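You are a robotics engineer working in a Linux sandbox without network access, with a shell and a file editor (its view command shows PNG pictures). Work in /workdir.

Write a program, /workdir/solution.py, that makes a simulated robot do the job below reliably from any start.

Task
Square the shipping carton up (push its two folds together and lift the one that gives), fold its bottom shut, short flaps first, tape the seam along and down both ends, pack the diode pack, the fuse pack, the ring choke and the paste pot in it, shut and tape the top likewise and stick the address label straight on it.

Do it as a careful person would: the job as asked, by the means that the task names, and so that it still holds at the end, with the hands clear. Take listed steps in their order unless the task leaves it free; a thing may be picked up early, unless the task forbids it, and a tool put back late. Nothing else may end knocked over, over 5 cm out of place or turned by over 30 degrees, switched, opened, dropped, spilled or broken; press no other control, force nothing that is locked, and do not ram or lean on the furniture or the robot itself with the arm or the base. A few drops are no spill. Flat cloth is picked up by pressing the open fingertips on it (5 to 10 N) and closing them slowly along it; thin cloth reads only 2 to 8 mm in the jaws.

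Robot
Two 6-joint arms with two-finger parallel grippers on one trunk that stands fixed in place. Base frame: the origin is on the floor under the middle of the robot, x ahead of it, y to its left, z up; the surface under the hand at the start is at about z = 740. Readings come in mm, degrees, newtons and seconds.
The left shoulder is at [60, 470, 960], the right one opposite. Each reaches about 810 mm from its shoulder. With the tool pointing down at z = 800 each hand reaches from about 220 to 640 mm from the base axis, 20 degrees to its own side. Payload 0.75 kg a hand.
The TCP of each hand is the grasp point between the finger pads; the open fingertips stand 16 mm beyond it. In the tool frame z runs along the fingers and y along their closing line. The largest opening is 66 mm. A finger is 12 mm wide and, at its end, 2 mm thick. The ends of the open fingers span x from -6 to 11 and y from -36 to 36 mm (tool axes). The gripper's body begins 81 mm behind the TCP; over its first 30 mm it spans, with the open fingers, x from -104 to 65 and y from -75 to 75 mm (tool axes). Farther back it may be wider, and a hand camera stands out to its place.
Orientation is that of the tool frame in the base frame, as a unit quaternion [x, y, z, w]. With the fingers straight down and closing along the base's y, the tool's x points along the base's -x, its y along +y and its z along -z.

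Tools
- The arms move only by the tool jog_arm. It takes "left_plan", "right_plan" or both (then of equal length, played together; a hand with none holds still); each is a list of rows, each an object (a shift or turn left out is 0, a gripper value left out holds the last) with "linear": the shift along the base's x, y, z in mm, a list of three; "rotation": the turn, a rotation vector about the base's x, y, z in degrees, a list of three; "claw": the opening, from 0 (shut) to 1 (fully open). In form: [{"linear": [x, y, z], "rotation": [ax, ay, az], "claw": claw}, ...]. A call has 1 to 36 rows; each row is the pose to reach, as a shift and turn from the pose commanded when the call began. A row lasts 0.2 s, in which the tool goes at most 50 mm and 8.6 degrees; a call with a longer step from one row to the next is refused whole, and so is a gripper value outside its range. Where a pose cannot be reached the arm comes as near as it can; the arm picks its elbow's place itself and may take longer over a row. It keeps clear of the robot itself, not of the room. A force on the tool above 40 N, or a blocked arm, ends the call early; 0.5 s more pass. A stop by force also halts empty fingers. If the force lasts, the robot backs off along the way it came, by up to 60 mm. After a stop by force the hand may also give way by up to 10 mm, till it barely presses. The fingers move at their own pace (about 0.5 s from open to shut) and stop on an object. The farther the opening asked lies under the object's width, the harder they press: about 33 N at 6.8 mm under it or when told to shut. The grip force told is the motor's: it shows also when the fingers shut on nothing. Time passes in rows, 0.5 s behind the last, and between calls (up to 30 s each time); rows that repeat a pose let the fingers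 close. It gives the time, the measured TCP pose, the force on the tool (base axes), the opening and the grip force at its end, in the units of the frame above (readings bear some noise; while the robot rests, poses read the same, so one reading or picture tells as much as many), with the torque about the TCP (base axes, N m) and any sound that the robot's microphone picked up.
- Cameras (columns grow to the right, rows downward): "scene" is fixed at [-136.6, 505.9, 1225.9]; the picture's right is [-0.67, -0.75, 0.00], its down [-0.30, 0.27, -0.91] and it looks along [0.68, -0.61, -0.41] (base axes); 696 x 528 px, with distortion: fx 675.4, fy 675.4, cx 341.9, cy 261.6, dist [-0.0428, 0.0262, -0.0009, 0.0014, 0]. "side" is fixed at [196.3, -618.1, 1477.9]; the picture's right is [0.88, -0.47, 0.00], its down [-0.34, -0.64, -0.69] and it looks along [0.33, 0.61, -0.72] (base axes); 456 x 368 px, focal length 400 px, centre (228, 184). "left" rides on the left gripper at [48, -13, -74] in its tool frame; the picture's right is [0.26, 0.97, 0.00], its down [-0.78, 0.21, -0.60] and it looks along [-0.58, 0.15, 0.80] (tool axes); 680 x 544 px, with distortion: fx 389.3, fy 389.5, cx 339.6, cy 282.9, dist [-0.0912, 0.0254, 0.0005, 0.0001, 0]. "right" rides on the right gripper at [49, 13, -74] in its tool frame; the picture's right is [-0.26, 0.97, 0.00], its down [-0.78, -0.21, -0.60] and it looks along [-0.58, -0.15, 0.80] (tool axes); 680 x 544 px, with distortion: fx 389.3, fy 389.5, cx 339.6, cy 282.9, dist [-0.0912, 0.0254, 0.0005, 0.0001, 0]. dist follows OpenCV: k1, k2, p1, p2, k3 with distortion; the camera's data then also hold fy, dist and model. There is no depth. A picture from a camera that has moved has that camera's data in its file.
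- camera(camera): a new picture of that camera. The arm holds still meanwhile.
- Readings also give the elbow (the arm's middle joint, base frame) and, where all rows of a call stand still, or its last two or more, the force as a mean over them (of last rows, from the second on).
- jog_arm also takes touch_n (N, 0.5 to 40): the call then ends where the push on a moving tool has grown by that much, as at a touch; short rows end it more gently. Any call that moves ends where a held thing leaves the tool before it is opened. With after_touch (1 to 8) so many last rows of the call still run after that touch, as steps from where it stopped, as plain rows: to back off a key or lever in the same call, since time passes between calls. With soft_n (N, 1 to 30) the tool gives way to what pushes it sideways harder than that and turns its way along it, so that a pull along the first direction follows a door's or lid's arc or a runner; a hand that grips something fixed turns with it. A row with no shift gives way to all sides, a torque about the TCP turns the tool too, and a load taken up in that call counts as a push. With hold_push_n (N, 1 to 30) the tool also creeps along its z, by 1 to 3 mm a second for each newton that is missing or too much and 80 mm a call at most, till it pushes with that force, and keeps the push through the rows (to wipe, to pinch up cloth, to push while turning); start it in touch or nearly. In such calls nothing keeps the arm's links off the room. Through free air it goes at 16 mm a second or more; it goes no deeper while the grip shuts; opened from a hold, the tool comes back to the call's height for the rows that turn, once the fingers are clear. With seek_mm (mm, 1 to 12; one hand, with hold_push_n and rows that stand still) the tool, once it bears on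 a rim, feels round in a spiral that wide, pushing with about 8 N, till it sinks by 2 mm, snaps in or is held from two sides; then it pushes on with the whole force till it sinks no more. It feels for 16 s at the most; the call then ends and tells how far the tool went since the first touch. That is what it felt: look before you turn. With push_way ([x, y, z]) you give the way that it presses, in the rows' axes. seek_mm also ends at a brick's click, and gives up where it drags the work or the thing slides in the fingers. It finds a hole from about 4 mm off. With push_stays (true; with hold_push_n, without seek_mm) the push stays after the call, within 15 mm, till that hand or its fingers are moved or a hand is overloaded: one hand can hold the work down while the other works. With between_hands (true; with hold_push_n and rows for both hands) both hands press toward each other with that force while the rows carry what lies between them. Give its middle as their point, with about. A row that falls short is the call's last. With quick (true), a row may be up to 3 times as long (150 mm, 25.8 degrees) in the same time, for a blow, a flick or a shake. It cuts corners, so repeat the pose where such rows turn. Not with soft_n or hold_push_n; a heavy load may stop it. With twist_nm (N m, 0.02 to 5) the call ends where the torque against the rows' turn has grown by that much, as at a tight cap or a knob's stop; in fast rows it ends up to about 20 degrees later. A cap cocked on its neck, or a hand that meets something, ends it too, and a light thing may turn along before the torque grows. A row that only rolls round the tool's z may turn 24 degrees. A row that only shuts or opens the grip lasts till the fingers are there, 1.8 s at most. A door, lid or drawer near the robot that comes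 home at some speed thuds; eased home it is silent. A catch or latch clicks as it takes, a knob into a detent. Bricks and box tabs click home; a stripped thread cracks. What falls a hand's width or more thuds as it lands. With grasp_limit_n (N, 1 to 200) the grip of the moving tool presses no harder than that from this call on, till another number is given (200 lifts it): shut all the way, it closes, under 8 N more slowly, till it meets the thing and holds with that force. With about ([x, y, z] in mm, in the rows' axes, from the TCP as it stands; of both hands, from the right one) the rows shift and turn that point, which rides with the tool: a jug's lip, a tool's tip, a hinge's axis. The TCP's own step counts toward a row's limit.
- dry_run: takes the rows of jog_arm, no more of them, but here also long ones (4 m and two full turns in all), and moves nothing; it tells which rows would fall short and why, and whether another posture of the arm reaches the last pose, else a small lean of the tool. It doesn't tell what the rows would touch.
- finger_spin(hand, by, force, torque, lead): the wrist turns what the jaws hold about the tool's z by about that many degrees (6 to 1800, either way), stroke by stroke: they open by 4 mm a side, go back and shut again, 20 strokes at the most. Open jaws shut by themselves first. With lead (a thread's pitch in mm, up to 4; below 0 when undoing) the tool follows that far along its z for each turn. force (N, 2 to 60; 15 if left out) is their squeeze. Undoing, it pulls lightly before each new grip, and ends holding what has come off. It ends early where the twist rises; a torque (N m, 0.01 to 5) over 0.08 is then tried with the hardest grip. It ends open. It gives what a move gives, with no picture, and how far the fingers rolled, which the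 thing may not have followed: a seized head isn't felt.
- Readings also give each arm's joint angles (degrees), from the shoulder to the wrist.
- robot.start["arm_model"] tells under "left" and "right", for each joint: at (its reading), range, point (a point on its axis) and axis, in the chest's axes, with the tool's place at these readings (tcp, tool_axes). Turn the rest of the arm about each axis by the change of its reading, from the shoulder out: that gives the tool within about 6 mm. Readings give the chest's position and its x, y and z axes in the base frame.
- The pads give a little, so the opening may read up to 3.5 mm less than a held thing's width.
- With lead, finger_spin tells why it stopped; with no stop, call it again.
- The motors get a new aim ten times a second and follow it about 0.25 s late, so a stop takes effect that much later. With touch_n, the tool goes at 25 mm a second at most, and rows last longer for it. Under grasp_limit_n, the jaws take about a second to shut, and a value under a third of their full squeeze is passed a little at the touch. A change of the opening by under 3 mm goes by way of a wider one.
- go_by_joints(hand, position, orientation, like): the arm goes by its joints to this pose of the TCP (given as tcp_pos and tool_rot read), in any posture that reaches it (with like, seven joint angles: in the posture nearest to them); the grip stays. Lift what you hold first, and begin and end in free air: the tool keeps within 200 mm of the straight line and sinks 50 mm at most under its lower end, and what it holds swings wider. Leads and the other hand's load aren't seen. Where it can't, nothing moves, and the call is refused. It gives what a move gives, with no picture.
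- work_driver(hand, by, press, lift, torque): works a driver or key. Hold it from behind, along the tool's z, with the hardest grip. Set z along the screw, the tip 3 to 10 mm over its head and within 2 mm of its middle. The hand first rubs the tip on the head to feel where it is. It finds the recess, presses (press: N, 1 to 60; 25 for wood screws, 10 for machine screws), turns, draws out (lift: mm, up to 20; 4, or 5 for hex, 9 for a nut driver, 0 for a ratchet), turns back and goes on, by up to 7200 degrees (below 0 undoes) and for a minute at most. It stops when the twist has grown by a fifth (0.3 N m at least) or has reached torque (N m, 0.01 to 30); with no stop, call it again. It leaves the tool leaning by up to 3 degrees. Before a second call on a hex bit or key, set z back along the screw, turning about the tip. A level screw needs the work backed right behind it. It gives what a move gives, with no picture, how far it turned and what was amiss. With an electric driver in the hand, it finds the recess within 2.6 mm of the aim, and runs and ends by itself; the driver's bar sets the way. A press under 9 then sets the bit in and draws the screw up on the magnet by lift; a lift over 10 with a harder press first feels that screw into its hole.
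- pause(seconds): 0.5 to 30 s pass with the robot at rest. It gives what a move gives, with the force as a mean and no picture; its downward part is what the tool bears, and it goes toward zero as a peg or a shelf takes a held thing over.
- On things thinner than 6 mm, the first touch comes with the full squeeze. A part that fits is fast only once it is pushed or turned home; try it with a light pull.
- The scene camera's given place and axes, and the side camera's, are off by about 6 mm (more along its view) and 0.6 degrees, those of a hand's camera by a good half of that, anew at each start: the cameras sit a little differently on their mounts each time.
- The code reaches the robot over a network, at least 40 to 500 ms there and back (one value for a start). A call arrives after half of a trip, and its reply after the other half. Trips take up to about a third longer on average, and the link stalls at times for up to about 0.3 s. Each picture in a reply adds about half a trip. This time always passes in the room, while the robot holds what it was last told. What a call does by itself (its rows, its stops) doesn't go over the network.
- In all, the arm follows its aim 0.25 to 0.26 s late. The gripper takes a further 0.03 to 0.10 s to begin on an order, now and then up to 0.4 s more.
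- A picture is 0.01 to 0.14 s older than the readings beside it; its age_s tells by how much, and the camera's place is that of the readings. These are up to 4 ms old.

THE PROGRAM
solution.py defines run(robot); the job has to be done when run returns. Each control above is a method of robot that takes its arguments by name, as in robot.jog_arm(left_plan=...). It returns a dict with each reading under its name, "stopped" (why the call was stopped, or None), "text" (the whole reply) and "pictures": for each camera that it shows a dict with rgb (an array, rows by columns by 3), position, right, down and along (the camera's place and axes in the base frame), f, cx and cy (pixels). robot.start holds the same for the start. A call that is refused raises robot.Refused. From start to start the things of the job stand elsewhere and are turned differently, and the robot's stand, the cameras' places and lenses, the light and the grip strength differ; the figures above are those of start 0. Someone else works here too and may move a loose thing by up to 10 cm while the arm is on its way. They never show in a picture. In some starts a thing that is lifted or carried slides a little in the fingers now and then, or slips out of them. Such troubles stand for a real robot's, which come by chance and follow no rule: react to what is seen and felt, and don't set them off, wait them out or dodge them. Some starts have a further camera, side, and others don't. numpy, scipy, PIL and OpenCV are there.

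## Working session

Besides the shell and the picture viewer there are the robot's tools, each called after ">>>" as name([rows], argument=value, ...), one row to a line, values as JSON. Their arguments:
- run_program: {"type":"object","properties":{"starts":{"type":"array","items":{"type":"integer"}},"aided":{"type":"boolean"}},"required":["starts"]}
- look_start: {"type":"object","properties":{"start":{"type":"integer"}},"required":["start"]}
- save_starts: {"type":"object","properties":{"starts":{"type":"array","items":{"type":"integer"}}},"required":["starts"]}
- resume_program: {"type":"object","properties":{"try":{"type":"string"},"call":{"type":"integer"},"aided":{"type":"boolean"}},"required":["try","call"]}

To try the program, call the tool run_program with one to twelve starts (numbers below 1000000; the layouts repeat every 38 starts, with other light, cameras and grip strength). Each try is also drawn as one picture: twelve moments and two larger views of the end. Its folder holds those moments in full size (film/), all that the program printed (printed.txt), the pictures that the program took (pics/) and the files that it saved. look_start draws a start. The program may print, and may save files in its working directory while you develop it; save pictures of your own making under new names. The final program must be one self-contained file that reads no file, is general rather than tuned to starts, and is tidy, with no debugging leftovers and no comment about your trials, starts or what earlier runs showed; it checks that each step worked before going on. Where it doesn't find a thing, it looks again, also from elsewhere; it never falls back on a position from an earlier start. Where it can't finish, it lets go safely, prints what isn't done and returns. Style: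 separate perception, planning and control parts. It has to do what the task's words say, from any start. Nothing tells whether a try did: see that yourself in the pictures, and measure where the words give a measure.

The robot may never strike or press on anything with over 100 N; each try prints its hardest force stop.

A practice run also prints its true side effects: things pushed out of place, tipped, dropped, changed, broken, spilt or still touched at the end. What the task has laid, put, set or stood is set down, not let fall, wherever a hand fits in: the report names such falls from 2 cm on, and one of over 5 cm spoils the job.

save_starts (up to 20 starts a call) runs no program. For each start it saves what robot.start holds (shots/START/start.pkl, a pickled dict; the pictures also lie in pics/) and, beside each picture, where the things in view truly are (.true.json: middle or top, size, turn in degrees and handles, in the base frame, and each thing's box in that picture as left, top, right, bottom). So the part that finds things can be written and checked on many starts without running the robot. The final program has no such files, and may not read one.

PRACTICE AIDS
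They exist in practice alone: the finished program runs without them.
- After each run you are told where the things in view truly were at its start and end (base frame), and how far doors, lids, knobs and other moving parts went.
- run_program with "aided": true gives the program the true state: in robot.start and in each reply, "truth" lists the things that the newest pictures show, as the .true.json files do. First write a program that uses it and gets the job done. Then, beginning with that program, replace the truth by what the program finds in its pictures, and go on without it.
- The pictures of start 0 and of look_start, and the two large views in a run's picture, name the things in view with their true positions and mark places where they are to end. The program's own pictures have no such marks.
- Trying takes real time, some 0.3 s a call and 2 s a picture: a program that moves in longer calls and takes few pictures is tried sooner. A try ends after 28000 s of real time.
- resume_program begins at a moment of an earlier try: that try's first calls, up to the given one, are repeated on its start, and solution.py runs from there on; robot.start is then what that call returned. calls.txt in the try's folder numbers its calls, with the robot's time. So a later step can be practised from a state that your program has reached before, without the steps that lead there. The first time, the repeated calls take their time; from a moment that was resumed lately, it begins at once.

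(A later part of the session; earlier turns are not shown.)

```bash
cd /workdir && cat prog/f_job.py
```

```text
from e_control import *


# ======================================================================================
# The job. Every step looks, plans, acts and checks, and can be begun again from any state.
# ======================================================================================

REST = (20, -20, 120, 0, 70, 20)
CALIBRATION_POSTURES = {
    'left': ((50, 34, 76, -86, 25, -122), (51, 32, 71, -15, 49, 25), (66, 44, 76, -100, 72, -11), (56, 43, 68, -72, 40, 74),
             (51, 16, 82, 14, 26, 121), (29, -32, 134, 48, 27, 21), (80, 1, 135, -90, 63, 12)),
    'right': ((64, 37, 84, -82, 68, -112), (47, 29, 73, -55, 62, -12), (58, 42, 69, -65, 51, 120), (35, 25, 72, 10, 63, 24),
              (-6, 2, 111, 73, 48, 64), (44, -35, 154, -77, 22, 5), (65, -29, 144, -107, 35, -111))}
VIEWPOINTS = ((0, 1), (35, 0.9), (-35, 1.25), (10, 1.6), (60, 1.1))    # swing round the thing, and share of the distance
GOOD_FIT, TRIES = 0.5, 5
NO_PUSH = wrench()


class Moved(Trouble):
    """A thing is no longer where it was seen."""


class Eyes:
    """Takes the cameras to the things and keeps the scene up to date."""

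    def __init__(self, rig, scene):
        self.rig, self.scene = rig, scene
        self.other_states = ()
        self.filled = 0.15

    def look(self, hand, point, swing=0, elevation=52, distance=340, steady=False):
        """A list with one view of the point, or an empty one if the camera cannot get there."""
        rig = self.rig
        plan = plan_look(self.scene, hand, rig[hand].mount, rig[OTHER[hand]].balls(12), point,
                         toward_shoulder(hand, point) + swing, elevation, distance, steady)
        if plan.score < 0 or rig[hand].held:
            return []
        rig.travel(hand, plan.tools[hand](), FULL_GAP, hold=2)
        return [rig.picture(hand)]

    def find(self, name, near, hands, reach=130, swing=180, rise=0, distance=340, wanted=2, views=()):
        """The frame of a rigid thing, and the views that showed it."""
        views = list(views)
        for (side, far), hand in zip(VIEWPOINTS, itertools.cycle(hands)):
            views += self.look(hand, apply(near, LOOKS[name].centre), side, 66, distance * far)
            frame, quality = locate(views[-2:], name, near, reach, swing, rise)
            if quality > LOOKS[name].good_fit:
                if len(views) >= wanted:
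                    return frame, views
                near = frame
        raise Trouble(f'the {name} was not found')

    def confirm(self, hand, name, frame):
        """Looks once more from where the hand stands, just before it takes the thing."""
        found, quality = locate([self.rig.picture(hand)], name, frame, 0)
        if quality < 0.6 * LOOKS[name].good_fit or np.linalg.norm(apply(found, LOOKS[name].centre) - apply(frame, LOOKS[name].centre)) > 9:
            raise Moved(f'the {name} is not where it was seen')

    def see_carton(self, hands=HANDS, flaps=()):
        """Finds the carton anew; returns the views."""
        scene = self.scene
        for swing, far in VIEWPOINTS[:4]:
            views = [view for hand in hands for view in self.look(hand, scene.carton.middle, swing, 52, 420 * far)]
            fits = [locate_carton(views, state, flaps) for state in (scene.carton, *self.other_states)]
            carton, quality = max(fits, key=lambda found: found[1])
            if quality > GOOD_FIT:
                scene.carton, self.other_states = carton, ()
                return views
        raise Trouble('the carton was not found')

    def see_inside(self, name):
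        """Whether a look from above shows the good in its place in the carton, or more on its floor than the last look did."""
        carton = self.scene.carton
        views = self.look('right', carton.middle, 0, 90, 280, steady=True)
        if not views:
            raise Trouble('the camera cannot look into the carton')
        slot, floor = (share_of(views, other_than_board, apply(carton.frame, patch(middle, half, GOODS[name][2] - SHORT_HINGE)))
                       for middle, half in ((SLOTS[name], (18, 18)), ((0, 0), (80, 56))))
        inside = slot > 0.3 or floor > self.filled + 0.03
        self.filled = floor if inside else self.filled
        return inside

    def confirm_carton(self, *hands):
        if any(disagreement(self.rig.picture(hand), self.scene.carton, self.scene.edge) > 0.1 for hand in hands):
            raise Moved('the carton is not where it was seen')


class Job:
    def __init__(self, robot):
        self.scene = Scene()
        self.rig = Rig(robot, self.scene)
        self.eyes = Eyes(self.rig, self.scene)
        self.tries = 0
        self.wary = True
        self.gun_home = self.feeder_home = None
        self.taped = self.label_laid = False

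    def stages(self):
        def closing(end):
            return [(f'folding the short {end} flaps', self.fold_short_flaps),
                    (f'folding the long {end} flaps', self.fold_long_flaps), (f'taping the {end}', self.tape)]

        return [('calibrating the cameras', self.calibrate), ('finding the things', self.survey),
                ('making room', self.make_room), ('opening the carton', self.open_carton), ('squaring the carton', self.overbend),
                ('standing the carton up', self.stand_up), *closing('bottom'), ('turning the carton over', self.turn_over),
                *((f'packing the {name}', functools.partial(self.pack, name)) for name in GOODS),
                *closing('top'), ('sticking the label on', self.stick_label), ('putting the label feeder back', self.restore_feeder)]

    def attempt(self, stage):
        """Does a step; after trouble the hands are drawn back, the carton is found anew and it is tried again."""
        self.tries, surprises = 0, 0
        for attempt in itertools.count():
            self.wary = surprises < 2
            try:
                if attempt:
                    self.recover()
                return stage()
            except Moved as trouble:
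                print(trouble)
                surprises += 1
            except (Trouble, self.rig.robot.Refused) as trouble:
                print(trouble)
                self.tries += 1
                if self.tries >= TRIES:
                    raise Trouble(trouble) from trouble

    # ---- Common moves

    def rest(self, *hands):
        for hand in hands:
            self.rig.travel(hand, REST)

    def approach(self, poses, gaps, back=STANDOFF, check=True):
        """Brings the hands along their fingers to poses by the carton, after a last look at it."""
        for hand, tool in poses.items():
            self.rig.travel(hand, backed(tool, back), gaps[hand], hold=1)
        if check and self.wary:
            self.eyes.confirm_carton(*poses)
        self.rig.move(step=15, hold=1, **poses)
        self.rig.settle(*poses)

    def leave(self, *hands, back=STANDOFF):
        self.rig.move(step=15, pushes=dict.fromkeys(hands, NO_PUSH), **{hand: backed(self.rig[hand].goal, back) for hand in hands})

    def lift_off(self, hand, shift):
        """Eases a downward push before the hand rises, so that it drags nothing along."""
        goal = self.rig[hand].goal
        self.rig.move(step=4, pushes={hand: NO_PUSH}, **{hand: shifted(goal, 12 * Z)})
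        self.rig.move(step=12, **{hand: shifted(goal, shift)})

    def withdraw(self):
        """Frees the hands from whatever they touch. The gun is put back while the left hand still holds the carton."""
        rig = self.rig
        for hand in HANDS[::-1]:
            arm = rig[hand]
            if arm.held and not holds(arm):
                self.scene.lose(arm.held[0], arm.tool @ inverse(arm.held[1]))
                arm.release()
            arm.ease()
            if not arm.held:
                rig.stay(3, gaps={hand: min(arm.gap + 14, FULL_GAP) if arm.gap > arm.opening + 1 else arm.opening})
            for _ in range(4):
                goal = plan_retreat(self.scene, hand, arm.goal, arm.opening, arm.load, rig[OTHER[hand]].balls(20))
                if goal is None:
                    break
                rig.move(step=12, **{hand: goal})
            if arm.held and arm.held[0] == 'gun':
                self.return_gun()

    def recover(self):
        self.withdraw()
        carton = self.scene.carton
        if carton is not None and self.scene.gun is not None:
            self.eyes.see_carton(flaps=(2, 3) if carton.standing else ())

    def give_up(self):
        """Sets down what the hands hold, puts the feeder back and takes the hands away, as far as each can be done."""
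        def empty_hands():
            for hand in HANDS:
                if self.rig[hand].held:
                    self.set_aside(hand)

        for step in (self.withdraw, empty_hands, self.restore_feeder, self.withdraw, functools.partial(self.rest, *HANDS)):
            with contextlib.suppress(Trouble, self.rig.robot.Refused):
                step()

    # ---- Getting to know the room

    def calibrate(self):
        rig, views = self.rig, {hand: [] for hand in HANDS}
        self.rest('right')
        for hand in HANDS:
            for posture in CALIBRATION_POSTURES[hand]:
                rig.travel(hand, posture + rig.rng.uniform(-1, 1, 6) * (3, 0, 0, 6, 6, 12) * (self.tries > 0), hold=3)
                views[hand].append(rig.picture(hand))
            self.rest(hand)
        found, spots, doubt = calibrate(views['left'] + views['right'])
        if doubt > 0.6:
            raise Trouble('the pictures do not agree')
        self.scene.card = find_card(spots, self.scene.table)
        for hand in HANDS:
            rig[hand].recalibrate(*found[hand], table_tint(views[hand]))

    def find_feeder(self, reach=120):
        """Finds the feeder by its label, or by its own outline once that is gone; returns the views."""
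        scene = self.scene
        if scene.label is None:
            scene.feeder, views = self.eyes.find('feeder', scene.feeder, ('left',), 40, 20, distance=380)
        else:
            scene.label, views = self.eyes.find('label', scene.label, ('left',), reach, 50, 3, 300)
            scene.feeder = scene.label @ pose(None, (30, 0, -FEEDER_SIZE[2]))
        return views

    def survey(self):
        scene, eyes = self.scene, self.eyes
        scene.label = flat_pose(350, 130, scene.table + FEEDER_SIZE[2], 0)
        views = self.find_feeder(200)
        scene.table = scene.feeder[2, 3]
        scene.tray, over_tray = eyes.find('tray', flat_pose(575, 190, scene.table, 0), ('left',), 170)
        for name in GOODS:
            near = shifted(scene.tray, TRAY_FLOOR * Z)
            frame, quality = locate(over_tray, name, near, 95)
            scene.goods[name] = frame if quality > LOOKS[name].good_fit else eyes.find(name, near, ('left',), 110, distance=260)[0]
        middle, over_carton = eyes.find('flat carton', flat_pose(460, -160, scene.table, -90), HANDS, 180, distance=420)
        gun, over_gun = eyes.find('gun', flat_pose(625, -540, scene.table + GUN_HALF, 0), ('right',), 180, 40, distance=400)
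        scene.edge = find_edge(views + over_carton + over_gun, scene.table)
        scene.carton, scene.gun = flat_carton(giving_way(over_carton, middle)), gun

    # ---- Making room

    def shove_feeder(self, shift):
        rig, scene = self.rig, self.scene
        plan = plan_shove(scene, shift)
        if plan.score < 0:
            raise Trouble('the label feeder is out of reach')
        (hand, tool), = plan.tools.items()
        self.rest(OTHER[hand])
        self.approach(plan.poses(0, 15), {hand: FULL_GAP}, 30, check=False)
        rig.move(step=5, **{hand: tool(0, 0)})
        rig.stay(3, pushes={hand: FEEDER_DRAG * unit(shift)})
        parts = int(np.linalg.norm(shift) / 50) + 1
        for part in range(parts):
            rig.move(step=8, **{hand: tool((part + 1) / parts, 0)})
            if apart(rig[hand].tool, rig[hand].goal)[0] > 35:
                raise Trouble('the label feeder does not slide')
            scene.shift_feeder(shift / parts)
        rig.move(step=8, pushes={hand: NO_PUSH}, **{hand: tool(1, 25)})
        self.leave(hand, back=30)
        self.rest('right')
        self.find_feeder()

    def make_room(self):
        """Slides the label feeder aside if it stands in the left hand's way."""
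        if self.tries:
            self.find_feeder()
        shift = room_shift(self.scene)
        if shift is not None:
            self.feeder_home = self.scene.feeder if self.feeder_home is None else self.feeder_home
            self.shove_feeder(shift)

    def restore_feeder(self):
        scene, home = self.scene, self.feeder_home
        if home is not None:
            self.find_feeder()
            self.bring(functools.partial(yielding_scores, home=home), grid((400, 460, 520), (-170, -230), (0, -45)))
            for tolerated in (15, 28, 32, 36, 38):
                if apart(scene.feeder, home)[0] > tolerated:
                    self.shove_feeder(next_shift(scene.feeder, home))
            distance, angle = apart(scene.feeder, home)
            if distance > 42 or angle > 27:
                raise Trouble('the label feeder is not back in its place')
        self.rest(*HANDS)

    # ---- Moving the carton

    def bring(self, scores, seeds):
        """Moves the carton until it stands where scores(scene, carton) are good."""
        scene = self.scene
        for moving in (3, 6, 9, 12, 48, 60):
            start = scene.carton
            score, goal = best_place(start, seeds, lambda there: itertools.chain(scores(scene, there), reaching_scores(scene, start, there)), moving)
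            if score <= GRAZING:
                raise Trouble('there is no room for the carton')
            if goal is start:
                return start
            self.drag(goal) if start.skew < 45 else self.draw(goal) if start.pinchable else self.carry(goal)
            self.eyes.see_carton()
            seeds = [(*goal.middle[:2], yaw_of(goal.frame))]
        raise Trouble('the carton does not go where it is led')

    def drag(self, goal):
        """Slides the flat carton toward the goal: with both hands, or without a turn with the right one alone."""
        rig, scene = self.rig, self.scene
        _, way = best_slide(scene, scene.carton, goal)
        straight = slides(scene.carton, scene.carton.moved(goal.middle - scene.carton.middle, 0))[0]
        for way, hands in [(way[:count], HANDS) for count in (7, 5, 3)] + [(straight[:count], ('right',)) for count in (7, 5, 3)]:
            plan = plan_drag(scene, way, hands)
            if min(plan.score, passage(scene, way)) > 0:
                break
        else:
            raise Trouble('the flat carton is out of reach')
        self.approach({hand: shifted(tool, 12 * Z) for hand, tool in plan.poses(way[0]).items()}, dict.fromkeys(hands, 0))
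        rig.move(step=5, hold=2, pushes=dict.fromkeys(hands, -11 * Z), **plan.poses(way[0]))
        for before, after in itertools.pairwise(way[::2]):
            goals = plan.poses(after)
< truncated lines 306-572 >
...     arm.release()
        standing = stood(STANDING_TILT, 0, WORLD)
        standing = shifted(standing, slid * standing[:3, 0] * (1, 1, 0))
        scene.lose('gun', standing)
        rig.move(step=5, hold=1, right=standing @ grip)
        rig.settle('right')
        self.close('right', 'gun', grip)
        self.hang_gun(shifted(standing @ grip, 20 * Z), stood(0, HANGING, grip))

    def return_gun(self):
        rig, scene, arm = self.rig, self.scene, self.rig['right']
        raised = plan_raising(scene, self.gun_home).tools['right']
        upright = np.degrees(np.arccos(-arm.goal[2, 2])) / 90
        if upright > 0.9:
            self.regrip_gun(BENCH_GRIP)
            self.hang_gun(shifted(raised(1), HANGING * Z))
        for shares, force in ((np.linspace(1, 0.4, 10), 4), (np.linspace(0.4, 0, 7), 1)):
            rig.move(step=15, pushes={'right': force * Z}, right=[raised(share * min(upright, 1)) for share in shares])
        rig.stay(4, gaps={'right': 44}, pushes={'right': NO_PUSH})
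        arm.release()
        scene.gun = self.gun_home
        self.leave('right', back=80)
        scene.gun, _ = self.eyes.find('gun', scene.gun, ('right',), distance=330, wanted=1)
        distance, angle = apart(scene.gun, self.gun_home)
        if distance > 35 or angle > 20:
            raise Trouble('the gun is not back in its place')
        self.gun_home = None

    def press_top(self, spot, gap, force):
        """The left hand comes down on the long flaps and keeps them shut."""
        self.rig.travel('left', shifted(spot, 30 * Z), gap, hold=1)
        self.rig.move(step=6, hold=3, pushes={'left': -force * Z}, left=spot)
        self.check_shut('left')

    def check_shut(self, hand):
        if lowest(self.rig[hand].tool) > self.scene.carton.top + 9:
            raise Trouble('the long flaps do not lie flat')

    def shut_seam(self):
        """The right hand shuts the long flaps, and the left one takes them over."""
        rig, scene, carton = self.rig, self.scene, self.scene.carton
        spot = plan_pressing(scene, carton, plan_taping(scene, carton), False).tools['left']()
        right = plan_shutting(scene, carton, spot).tools['right']
        self.rest('left')
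        rig.travel('right', right(70), FULL_GAP, hold=1)
        if self.wary:
            self.eyes.confirm_carton('right')
        rig.settle('right')
        rig.move(step=6, hold=3, pushes={'right': -20 * Z}, right=right(0))
        self.check_shut('right')
        scene.carton = replace(carton, up=SHUT)
        self.press_top(spot, FULL_GAP, 22)
        rig.move(step=10, pushes={'right': NO_PUSH}, right=[right(0), right(70)])

    def roll_tape(self):
        rig, scene, arm = self.rig, self.scene, self.rig['right']
        carton = scene.carton
        taping, ahead = plan_taping(scene, carton), seam_frame(carton)[:3, 0]
        gun = taping.tools['right']

        def roll(force, *stations, step=5, hold=0):
            rig.move(step, 3, hold, pushes={'right': gun_wrench(gun(*stations[-1]), force)}, right=[gun(*station) for station in stations])
            self.check_hold(arm)

        def press(way, force, *station):
            """Returns the push that makes the roller bear on an end wall with that force; much more would twist the gun."""
            push, gap = 4.0, arm.gap
            for _ in range(6):
                roll(push * way, station, step=3, hold=2)
                lack = force - roller_force(arm.tool, arm.moment, way)
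                if lack < (0.8 if 'rip' in rig.heard else 0.3) or arm.gap > gap + 2:
                    break
                push += min(lack, 2.5)
            return push * way

        def lay(force, station):
            """Rolls on to the station; tells whether tape was heard to be laid."""
            heard = len(rig.heard)
            roll(force, station, step=4)
            if 'snap' in rig.heard:
                raise Trouble('the tape tore')
            return 'rip' in rig.heard[heard:]

        def height():
            return (inverse(seam_frame(carton)) @ arm.tool @ inverse(GUN_GRIP))[2, 3]

        def lay_top(*spots):
            """The roller is aimed at the height where it rests, and lower if the tape does not stick."""
            for along, share in spots:
                station = (along, height(), share)
                if not any(lay(-force * Z, station) for force in (13, 18, 23)):
                    raise Trouble('the tape does not stick to the flaps')

        def lay_near_end(force):
            """Rolls down the near wall until the tape is long enough, or is cut."""
            sag = np.clip(-9 - height(), -10, 10)
            roll(0 * Z, (131, sag - 19, 1))
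            rig.heard = ''
            push = press(-ahead, force, 116, sag - 19, 1)
            heard = len(rig.heard)
            for depth in (29, 39, 48):
                roll(push if 'rip' in rig.heard else push - depth / 25 * ahead, (116, sag - depth, 1), step=4)
                if 'snap' in rig.heard:
                    break
            if 'rip' not in (rig.heard if height() < -33 else rig.heard[heard:]):
                raise Trouble('the tape does not take on the near end')
            if 'snap' in rig.heard:
                roll(0 * Z, (140, sag - depth, 1), (150, -30, 0.3), step=12)
            else:
                roll(-2 * ahead, (116, sag - depth, 0.3))
                roll(0 * Z, (150, -30, 0.3), step=12)

        rig.move(right=gun_way(scene, arm.goal, gun(-140, -45, 0, 110), arm.load))
        rig.heard = ''
        for force in (5.6, 6.4):
            roll(0 * Z, (-135, -45, 0), step=20, hold=1)
            rig.settle('right')
            heard = len(rig.heard)
            rolled = lay(press(ahead, force, -116, -45, 0), (-116, -8, 0))
            if rolled or 'rip' in rig.heard[heard:] and roller_force(arm.tool, arm.moment, ahead) > 3:
                break
        else:
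            raise Trouble('the tape does not take on the far end')
        roll(0 * Z, (-119, -4, 0), (-114, 22, 0), (-92, 20, 0), step=4)
        roll(-13 * Z, (-92, 8, 0), step=3, hold=2)
        lay_top((-50, 0), (-5, 0))
        self.lift_off('left', 50 * Z + 10 * ahead)
        self.press_top(plan_pressing(scene, carton, taping, True).tools['left'](), 0, 20)
        lay_top((45, 0.05), (94, 0.1))
        roll(0 * Z, (100, 20, 0.1), step=3)
        roll(0 * Z, (118, 22, 1), (131, 9, 1), (131, -9, 1), step=6, hold=1)
        lay_near_end(force)
        roll(0 * Z, (170, 60, 0.1), step=15)

    def tape(self):
        rig, scene = self.rig, self.scene
        if not self.taped:
            self.fold_long_flaps()
            self.bring(taping_scores, grid((370, 420), (-70, -120, -170), (0,)))
            self.shut_seam()
            self.eyes.see_carton(('right',))
            self.fetch_gun()
            self.regrip_gun(GUN_GRIP)
            self.roll_tape()
            self.taped = True
            self.lift_off('left', 50 * Z)
        elif self.gun_home is not None:
            self.fetch_gun()
        if rig['right'].held:
            self.return_gun()
        views = self.eyes.see_carton(flaps=(2, 3))
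        if min(scene.carton.up[2:]) < 75 or share_of(views, tape_colour, apply(seam_frame(scene.carton), np.outer(np.linspace(-90, 90, 40), X))) < 0.85:
            self.taped = False
            raise Trouble('the seam is not taped shut')
        scene.carton = replace(scene.carton, up=SHUT)

    # ---- Packing

    def close(self, hand, name, grip):
        """Shuts the jaws on a thing, which from then on rides with the hand."""
        arm = self.rig[hand]
        self.rig.stay(5, gaps={hand: 0})
        arm.hold(name, grip)
        if not holds(arm):
            arm.release()
            self.rig.stay(3, gaps={hand: FULL_GAP})
            raise Trouble(f'the fingers missed the {name}')
        self.scene.take(name)

    @staticmethod
    def check_hold(arm):
        if not holds(arm):
            raise Trouble(f'the {arm.held[0]} slipped from the fingers')

    def find_good(self, hand, name):
        """Looks for the good where it was, on the tray or on the bench."""
        scene = self.scene
        frame = scene.goods[name]
        for reach in (125, 30):
            frame[2, 3] = scene.floor_at(frame[:3, 3])
            frame, _ = self.eyes.find(name, frame, (hand,), reach, distance=240, wanted=1)
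            if scene.floor_at(frame[:3, 3]) == frame[2, 3]:
                break
        scene.goods[name] = frame

    def take(self, hand, name, grips):
        rig, scene = self.rig, self.scene
        plan, grip = plan_taking(scene, hand, name, scene.goods[name], grips)
        if plan.score < GRAZING:
            raise Trouble(f'the {name} is out of reach')
        tool = plan.tools[hand]
        rig.travel(hand, backed(tool(0), 55), taking_gap(name), hold=2)
        if self.wary:
            self.eyes.confirm(hand, name, scene.goods[name])
        rig.settle(hand)
        rig.move(step=10, hold=1, **{hand: tool(0)})
        rig.settle(hand)
        self.close(hand, name, grip)
        rig.move(step=12, **{hand: tool(50)})
        self.check_hold(rig[hand])

    def set_aside(self, hand):
        """Sets the held thing down where both hands can reach it."""
        rig, scene, arm = self.rig, self.scene, self.rig[hand]
        name, grip = arm.held
        plan = plan_handover(scene, name, [(0, grip)], hand)
        if plan.score < 0:
            raise Trouble(f'there is no room to set the {name} down')
        tool = plan.tools[hand]
        rig.travel(hand, tool(50))
        rig.move(step=8, hold=2, **{hand: tool(-2)})
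        self.check_hold(arm)
        rig.stay(4, gaps={hand: taking_gap(name)})
        arm.release()
        scene.lose(name, tool(0) @ inverse(grip))
        self.leave(hand, back=55)

    def fetch_good(self, name):
        """Gets the good into the right hand, by way of the left one if it lies too far off."""
        rig, scene, grips = self.rig, self.scene, [(0, packing_grip(name))]
        if not rig['left'].held:
            self.bring(functools.partial(packing_scores, names=list(scene.goods)), grid((400, 460, 520), (-220, -280, -340), (0, -45, -90)))
            if plan_taking(scene, 'right', name, scene.goods[name], grips)[0].score < 5:
                self.rest('right')
                self.find_good('left', name)
                self.take('left', name, handover_grips(scene, name))
        if rig['left'].held:
            self.set_aside('left')
        self.rest('left')
        self.find_good('right', name)
        self.take('right', name, grips)

    def put_in(self, name):
        rig, arm = self.rig, self.rig['right']
        plan = plan_placing(self.scene, self.scene.carton, name)
        if plan.score < 0:
            self.set_aside('right')
            raise Trouble('the hand cannot reach into the carton')
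        tool = plan.tools['right']
        rig.travel('right', tool(170), hold=2)
        if self.wary:
            self.eyes.confirm_carton('right')
        rig.settle('right')
        rig.move(step=12, hold=1, right=tool(36))
        rig.move(step=6, turning=3, hold=2, right=[tool(16), tool(0)])
        self.check_hold(arm)
        rig.stay(4, gaps={'right': GOODS[name][1] + 7})
        arm.release()
        rig.move(step=12, turning=4, right=[tool(16), tool(36), tool(170)])

    def pack(self, name):
        rig, scene = self.rig, self.scene
        if name in scene.goods and scene.carton.covers(scene.goods[name][:3, 3]):
            scene.take(name)
        if name in scene.goods or rig['left'].held:
            self.fetch_good(name)
        if rig['right'].held:
            self.put_in(name)
        self.eyes.see_carton(('right',))
        if not self.eyes.see_inside(name):
            scene.lose(name, shifted(scene.carton.frame, 150 * Y))
            raise Trouble(f'the {name} is not in the carton')

    # ---- Labelling

    def peel_label(self):
        rig, scene = self.rig, self.scene
        self.find_feeder()
        plan = plan_peeling(scene)
        if plan.score < 0:
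            raise Trouble('the label is out of reach')
        tool = plan.tools['left']()
        rig.travel('left', backed(tool, 45), PEELING_GAP, hold=2)
        if self.wary:
            self.eyes.confirm('left', 'label', scene.label)
        rig.move(step=6, hold=1, left=tool)
        rig.settle('left')
        self.close('left', 'label', inverse(scene.label) @ tool)
        rig.move(step=10, left=[shifted(tool, 20 * Z - 5 * scene.feeder[:3, 0]), shifted(tool, 80 * Z), shifted(tool, 170 * Z)])

    def stick_label(self):
        rig, scene = self.rig, self.scene
        if not self.label_laid:
            if not rig['left'].held:
                if plan_peeling(scene).score < 0:
                    self.restore_feeder()
                self.bring(labelling_scores, grid((380, 430, 480), (-70, -130, -190), (0, -25, -50)))
                self.rest('right')
                self.peel_label()
            plan = plan_laying(scene, scene.carton)
            lay, dab = (lambda *station: plan.tools['left'](station, None)), (lambda *spot: plan.tools['right'](None, spot))
            rig.travel('right', dab(70, -70, 60), 0, hold=1)
            rig.move(left=[shifted(lay(-40, 110, 40), 50 * Z), lay(-20, 110, 40)])
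            if self.wary:
                self.eyes.confirm_carton('right')
            rig.settle('left')
            rig.move(step=5, hold=2, left=[lay(*station) for station in ((-12, 76, 40), (-22, 58, 38), (-34, 35, 36), (-41, 15, 35), (-42, 7, 35))])
            rig.move(step=10, right=[dab(40, 0, 30), dab(40, 0, 1)])
            rig.stay(4, pushes={'right': -8 * Z})
            rig.stay(4, gaps={'left': 10})
            rig['left'].release()
            self.label_laid = True
            rig.move(step=4, left=lay(-75, 14, 35))
            rig.move(left=lay(-110, 70, 35))
            self.rest('left')
            for last, spot in itertools.pairwise(((40, 0), (0, 0), (-44, 0), (-44, 25), (-44, -25), (0, -25), (44, -25), (44, 25), (0, 25))):
                rig.move(step=12, pushes={'right': NO_PUSH}, right=dab(*last, 14))
                rig.move(step=12, right=[dab(*spot, 14), dab(*spot, 2)])
                rig.move(hold=2, pushes={'right': -6 * Z}, right=dab(*spot, 0))
            rig.move(step=12, pushes={'right': NO_PUSH}, right=dab(*spot, 60))
        views = self.eyes.see_carton()
        found, quality = locate(views, 'label', label_place(scene.carton), 60, 40)
        if quality < GOOD_FIT or abs(wrap(yaw_of(found) - yaw_of(scene.carton.frame), 180)) > 10:
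            raise Trouble('the label does not sit straight on the carton')


def run(robot):
    job = Job(robot)
    stages = job.stages()
    for index, (name, stage) in enumerate(stages):
        try:
            job.attempt(stage)
        except Trouble:
            print('Not done:', ', '.join(name for name, _ in stages[index:]))
            return job.give_up()
    print('The carton is packed, taped and labelled.')
```

```bash
cd /workdir && sed -n 304,575p prog/f_job.py
```

```text
        for before, after in itertools.pairwise(way[::2]):
            goals = plan.poses(after)
            rig.stay(2, pushes={hand: 5 * unit((goals[hand] - plan.tools[hand](before))[:3, 3] + 1e-6 * Z) - 11 * Z for hand in hands})
            rig.move(step=8, hold=1, **goals)
        scene.carton = way[-1]
        rig.move(step=6, pushes=dict.fromkeys(hands, NO_PUSH), **{hand: shifted(rig[hand].tool, 12 * Z) for hand in hands})
        self.leave(*hands)

    def draw(self, goal):
        """Leads the open carton by one of its flaps."""
        rig, scene = self.rig, self.scene
        start = scene.carton
        _, way = best_way(scene, start, goal)
        plan = plan_pinch(scene, way)
        if plan.score <= GRAZING:
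            raise Trouble('no hand can lead the carton there')
        (hand, tool), = plan.tools.items()
        self.rest(OTHER[hand])
        self.approach(plan.poses(start), {hand: 30})
        rig.stay(4, gaps={hand: 0})
        if rig[hand].gap < 0.8:
            rig.stay(2, gaps={hand: 30})
            raise Trouble('the fingers missed the flap')
        self.eyes.other_states = (start, goal)
        rig.move(step=14, turning=4, **{hand: [shifted(tool(carton), 2 * Z) for carton in way]})
        rig.move(hold=2, **{hand: tool(goal)})
        scene.carton = goal
        rig.stay(3, gaps={hand: 26})
        self.leave(hand)

    def carry(self, goal):
        """Takes the carton between both hands to the goal."""
        rig, scene = self.rig, self.scene
        start = scene.carton
        plan, way = plan_carry(scene, start, goal), carry_way(scene, start, goal)
        if plan.score <= GRAZING:
            raise Trouble('the hands cannot carry the carton there')
        grip, *_ = squeeze_frame(start, goal)

        def squeeze(carton):
            across = (carton.frame @ grip)[:3, 0]
            return {hand: -SIDE[hand] * 7 * across for hand in HANDS}

        self.approach(plan.poses(start, 20), dict.fromkeys(HANDS, 0), 30)
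        rig.move(step=8, **plan.poses(start, 0))
        rig.stay(4, pushes=squeeze(start))
        self.eyes.other_states = (start, goal)
        for part in (way[1:6], way[6:10], way[10:-1]):
            rig.move(step=12, pushes=squeeze(part[-1]), **plan.ways([(carton, 0) for carton in part]))
            scene.carton = min((start, goal), key=lambda state: apart(state.frame, part[-1].frame)[1])
        rig.move(step=4, hold=2, **plan.poses(goal.at(shifted(goal.frame, -2 * Z)), 0))
        scene.carton = goal
        rig.move(step=6, pushes=dict.fromkeys(HANDS, NO_PUSH), **plan.poses(goal, 20))
        self.leave(*HANDS, back=30)

    # ---- Squaring up

    def open_carton(self):
        rig, scene = self.rig, self.scene
        if scene.carton.skew > 12:
            return
        scene.carton = replace(scene.carton, skew=FLAT)
        carton = self.bring(squaring_scores, grid((400, 450, 500), (-90, -150, -210, -270), (-90, -70, -110)))
        plan, along = plan_opening(scene, carton), carton.footing()[:3, 0]
        self.approach({hand: shifted(tool, Z * (scene.table + 6 - lowest(tool))) for hand, tool in plan.poses(FLAT, 12).items()},
                      dict.fromkeys(HANDS, 0), 30)
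        rig.feel_down(*HANDS)
        level = {hand: lowest(rig[hand].tool) - scene.table for hand in HANDS}
        level['right'] += (0, 1.2, -1, 2, 0)[self.tries]

        def poses(skew, out):
            return {hand: shifted(tool, Z * (level[hand] - (hand == 'left'))) for hand, tool in plan.poses(skew, out).items()}

        def pushes(force):
            return {'left': 0.75 * force * along, 'right': -force * along}

        def span():
            return np.linalg.norm(apply(rig['left'].tool, FINGERTIP) - apply(rig['right'].tool, FINGERTIP))

        force = (17, 17, 19, 19, 15)[self.tries]
        rig.move(step=4, hold=1, **poses(FLAT, 9))
        rig.settle('right', within=0.8)
        rig.move(step=4, hold=1, **poses(FLAT, 0))
        rig.stay(8, pushes=pushes(force))
        flat_span = span()
        for skew in (10, 25):
            rig.move(step=5, hold=1, **poses(skew, 0))
        if span() > flat_span - 3.5:
            rig.move(step=8, **poses(FLAT, 0))
            rig.move(step=4, pushes=pushes(0), **poses(FLAT, 12))
            raise Trouble('the fold did not give')
        for skew, share in ((35, 0.85), (45, 0.68), (55, 0.45), (60, 0.35)):
            rig.move(step=8, pushes=pushes(share * force), **poses(skew, 0))
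        rig.move(step=12, pushes=pushes(0), **{hand: [poses(45, 2)[hand], poses(20, 20)[hand]] for hand in HANDS})
        scene.table += (level['left'] + level['right']) / 2
        scene.carton = replace(carton, skew=21).on(scene.table)
        self.leave(*HANDS, back=30)
        self.eyes.see_carton()
        if scene.carton.skew <= 12:
            raise Trouble('the carton fell flat again')

    def overbend(self):
        """Bends the walls past the square, so that they spring back to it."""
        rig, scene = self.rig, self.scene
        self.open_carton()
        carton = scene.carton
        if carton.skew < 85:
            plan = plan_overbend(scene, carton)
            if plan.score < GRAZING:
                raise Trouble('the hands cannot reach the opened carton')
            footing, wall = carton.footing(), plan.tools['right']
            first = max(10, carton.skew - 12)
            pin = plan.tools['left'](first, 165, BOARD)
            self.approach({'left': shifted(pin, 5 * Z), 'right': wall(first, 165, BOARD)}, dict.fromkeys(HANDS, 0), 35)
            rig.move(step=6, hold=1, pushes={'left': -14 * Z}, left=pin, right=wall(first, 150, BOARD))
            arc = [(angle, 133, max(BOARD, 20 - (angle - first - 10) / 3)) for angle in np.arange(first + 15, 136, 5)]
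            rig.move(step=12, right=[wall(*station) for station in arc])
            rig.move(step=6, pushes={'right': -3 * footing[:3, :3] @ unit(X + Z)}, right=wall(141, 133, BOARD))
            rig.wait(16)
            rig.move(step=12, pushes={'right': NO_PUSH}, right=[wall(angle, 133, BOARD) for angle in range(130, 70, -10)] + [wall(60, 150, 30)])
            scene.carton = replace(carton, skew=90)
            self.leave(*HANDS)
            self.eyes.see_carton()
        if scene.carton.skew < 85:
            raise Trouble('the carton is not square yet')

    def stand_up(self):
        scene = self.scene
        if scene.carton.lying:
            self.overbend()
            start = scene.carton
            _, goal = best_place(stood_up(scene, start, 430), grid((380, 430, 480), (-60, -120, -180), (-90, -70)),
                                 lambda there: itertools.chain(short_flap_scores(scene, there), reaching_scores(scene, start, there)), 0)
            self.draw(goal)
            self.eyes.see_carton()
        if not scene.carton.standing:
            raise Trouble('the carton does not stand on its flaps')

    def turn_over(self):
        """Two quarter turns, end over end."""
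        scene = self.scene
        for _ in range(5):
            views = self.eyes.see_carton()
            scene.carton = taped_way(views, scene.carton)
            if scene.carton.frame[2, 2] < -0.5:
                scene.carton = Carton(scene.carton.frame @ pose(rot_y(180)), up=UPRIGHT, down=SHUT)
                self.taped = False
                return
            self.carry(plan_tumble(scene, scene.carton))
        raise Trouble('the carton did not turn over')

    # ---- Folding

    def fold_short_flaps(self):
        rig, scene = self.rig, self.scene
        carton = self.bring(short_flap_scores, grid((380, 430, 480), (-60, -120, -180), (-90, -70, -110)))
        plan = plan_short_flaps(scene, carton)
        self.approach(plan.poses(0, 20), dict.fromkeys(HANDS, 0))
        rig.move(step=6, **plan.poses(0, 0))
        for first, last, force in ((0, 30, 2), (30, 60, 3), (60, 90, 4), (90, 120, 4), (120, 142.5, 4)):
            rig.move(pushes={hand: -force * carton.flap(SHORT_FLAP[hand], last)[:3, 0] for hand in HANDS},
                     **plan.ways([(angle, 0) for angle in np.arange(first + 7.5, last + 1, 7.5)]))
        rig.wait(12)
        rig.move(pushes=dict.fromkeys(HANDS, NO_PUSH), **plan.ways([(angle, 0) for angle in np.arange(135, 59, -7.5)]))
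        scene.carton = replace(carton.skewed(90), up=(73, 73, 0, 0))
        self.leave(*HANDS, back=60)
        self.eyes.see_carton(flaps=(0, 1))
        if min(scene.carton.up[:2]) < 10:
            raise Trouble('a short flap sprang back')
        scene.carton = replace(scene.carton, up=(73, 73, 0, 0))

    def fold_long_flap(self, hand, tool, forces, bracing):
        """Folds the hand's long flap flat, while the other hand bears down with the force bracing."""
        rig, carton, first = self.rig, self.scene.carton, 0
        rig.move(step=6, **{hand: tool(0)})
        for last, force in forces:
            normal = carton.flap(LONG_FLAP[hand], last)[:3, 0]
            rig.move(pushes={hand: -force * normal, OTHER[hand]: force * normal * (1, 1, 0) - bracing * Z},
                     **{hand: [tool(angle) for angle in np.arange(first + 7.5, last + 1, 7.5)], OTHER[hand]: rig[OTHER[hand]].goal})
            if apart(rig[hand].tool, rig[hand].goal)[0] > 20:
                raise Trouble('a long flap jams')
            first = last
        rig.stay(3, pushes={hand: -16 * Z})
        if uppermost(rig[hand].tool, rig[hand].gap) > carton.top + 12:
            raise Trouble('a long flap does not go down')

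    def wedge_short_flaps(self, spread):
        """The right fingers spread between the edges of the short flaps and take them down."""
        rig, arm = self.rig, self.rig['right']
        rig.move(step=12, hold=1, right=spread(47))
        rig.settle('right')
        rig.stay(3, gaps={'right': 54})
        for height, force in ((40, 7), (33, 10), (27, 10), (23, 10), (22, 14), (22, 18), (19, 18), (15, 18), (12, 18)):
            rig.move(step=3, hold=1, gaps={'right': min(arm.gap + 6, 54)}, pushes={'right': -force * Z}, right=spread(height))
            tip = apply(inverse(self.scene.carton.frame) @ arm.tool, FINGERTIP)[2]
            if tip + wedge_depth(LENGTH - 2 * FLAP, arm.gap) < SHORT_HINGE - 0.5:
                return rig.move(hold=1, pushes={'right': -6 * Z}, right=spread(tip))
        raise Trouble('the short flaps do not go down')

    def fold_long_flaps(self):
        rig, scene = self.rig, self.scene
        if min(scene.carton.up[2:]) < 32:
            if min(scene.carton.up[:2]) < 60:
                self.fold_short_flaps()
            carton = self.bring(long_flap_scores, grid((370, 420, 470), (-70, -120, -170), (0, -20, 20)))
            first = plan_first_long_flap(scene, carton)
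            spread, fold = functools.partial(first.tools['right'], 0, 0), first.tools['left']
            rig.travel('right', spread(130), 46)
            self.approach({'left': fold(0, 20)}, {'left': FULL_GAP})
            scene.carton = replace(carton, up=(55, 55, *carton.up[2:]))
            self.wedge_short_flaps(spread)
            self.fold_long_flap('left', lambda angle: fold(angle, 0), ((30, 3), (60, 4), (97.5, 10)), 3)
            scene.carton = replace(carton, up=(90, 90, 90, 0))
            rig.stay(3, gaps={'right': 30}, pushes={'right': NO_PUSH})
            rig.move(right=spread(140))
            second = plan_second_long_flap(scene, carton, rig['left'].goal).tools['right']
            self.approach({'right': second(0, 20)}, {'right': 0}, check=False)
            self.fold_long_flap('right', lambda angle: second(angle, 0), ((15, 3), (30, 5), (60, 5), (97.5, 8)), 17)
            rig.wait(12)
            back = np.arange(90, 40, -7.5)
            rig.move(pushes=dict.fromkeys(HANDS, NO_PUSH), left=[fold(angle, 0) for angle in back], right=[second(angle, 0) for angle in back])
            scene.carton = replace(carton, up=(88, 88, 52, 52))
            self.leave(*HANDS, back=60)
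            self.eyes.see_carton(flaps=(2, 3))
        if min(scene.carton.up[2:]) < 32:
            raise Trouble('a long flap sprang back')

    # ---- Taping

    def fetch_gun(self):
        rig, scene = self.rig, self.scene
        scene.gun, _ = self.eyes.find('gun', scene.gun, ('right',), swing=180 if self.gun_home is not None else 40, distance=330, wanted=1)
        plan = plan_raising(scene, scene.gun)
        if plan.score < 0:
            raise Trouble('the gun cannot be raised where it lies')
        raised = plan.tools['right']
        rig.travel('right', backed(raised(0), 80), 44, hold=2)
        if self.wary:
            self.eyes.confirm('right', 'gun', scene.gun)
        rig.move(step=15, hold=1, right=backed(raised(0), 12))
        rig.settle('right')
        rig.move(step=4, hold=1, right=raised(0))
        self.gun_home = scene.gun if self.gun_home is None else self.gun_home
        self.close('right', 'gun', BENCH_GRIP)
        for shares, force in ((np.arange(1, 7) / 16, 2), (np.arange(7, 17) / 16, 3)):
            rig.move(pushes={'right': force * Z}, right=[raised(share) for share in shares])
        self.hang_gun(shifted(raised(1), HANGING * Z))

    def hang_gun(self, *way):
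        self.rig.move(step=12, pushes={'right': gun_wrench(way[-1], 0 * Z)}, right=list(way))
        self.check_hold(self.rig['right'])

    def regrip_gun(self, grip):
        """Stands the gun on its roller and its roll, and takes it anew. If it has slid in the jaws, it meets the bench early."""
        rig, scene, arm = self.rig, self.scene, self.rig['right']
        held, stood = arm.held[1], plan_standing(scene, self.gun_home[:3, 3]).tools['right']
        self.hang_gun(*gun_way(scene, arm.goal, stood(0, HANGING, held), arm.load))
        for height in (58, 43, 28, 14, 0):
            goal = stood(STANDING_TILT, height, held)
            rig.move(step=8 if height else 4, hold=2, pushes={'right': gun_wrench(goal, 0 * Z) * (height > 0)}, right=goal)
            early = (arm.tool - goal)[2, 3]
            if early > 7:
                break
        slid = (height + early) / cos(STANDING_TILT) if early > 7 else 0
        if slid:
            rig.move(step=4, hold=2, pushes={'right': NO_PUSH}, right=shifted(goal, early * Z))
        self.check_hold(arm)
        rig.stay(4, gaps={'right': 44})
        arm.release()
        standing = stood(STANDING_TILT, 0, WORLD)
        standing = shifted(standing, slid * standing[:3, 0] * (1, 1, 0))
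        scene.lose('gun', standing)
```

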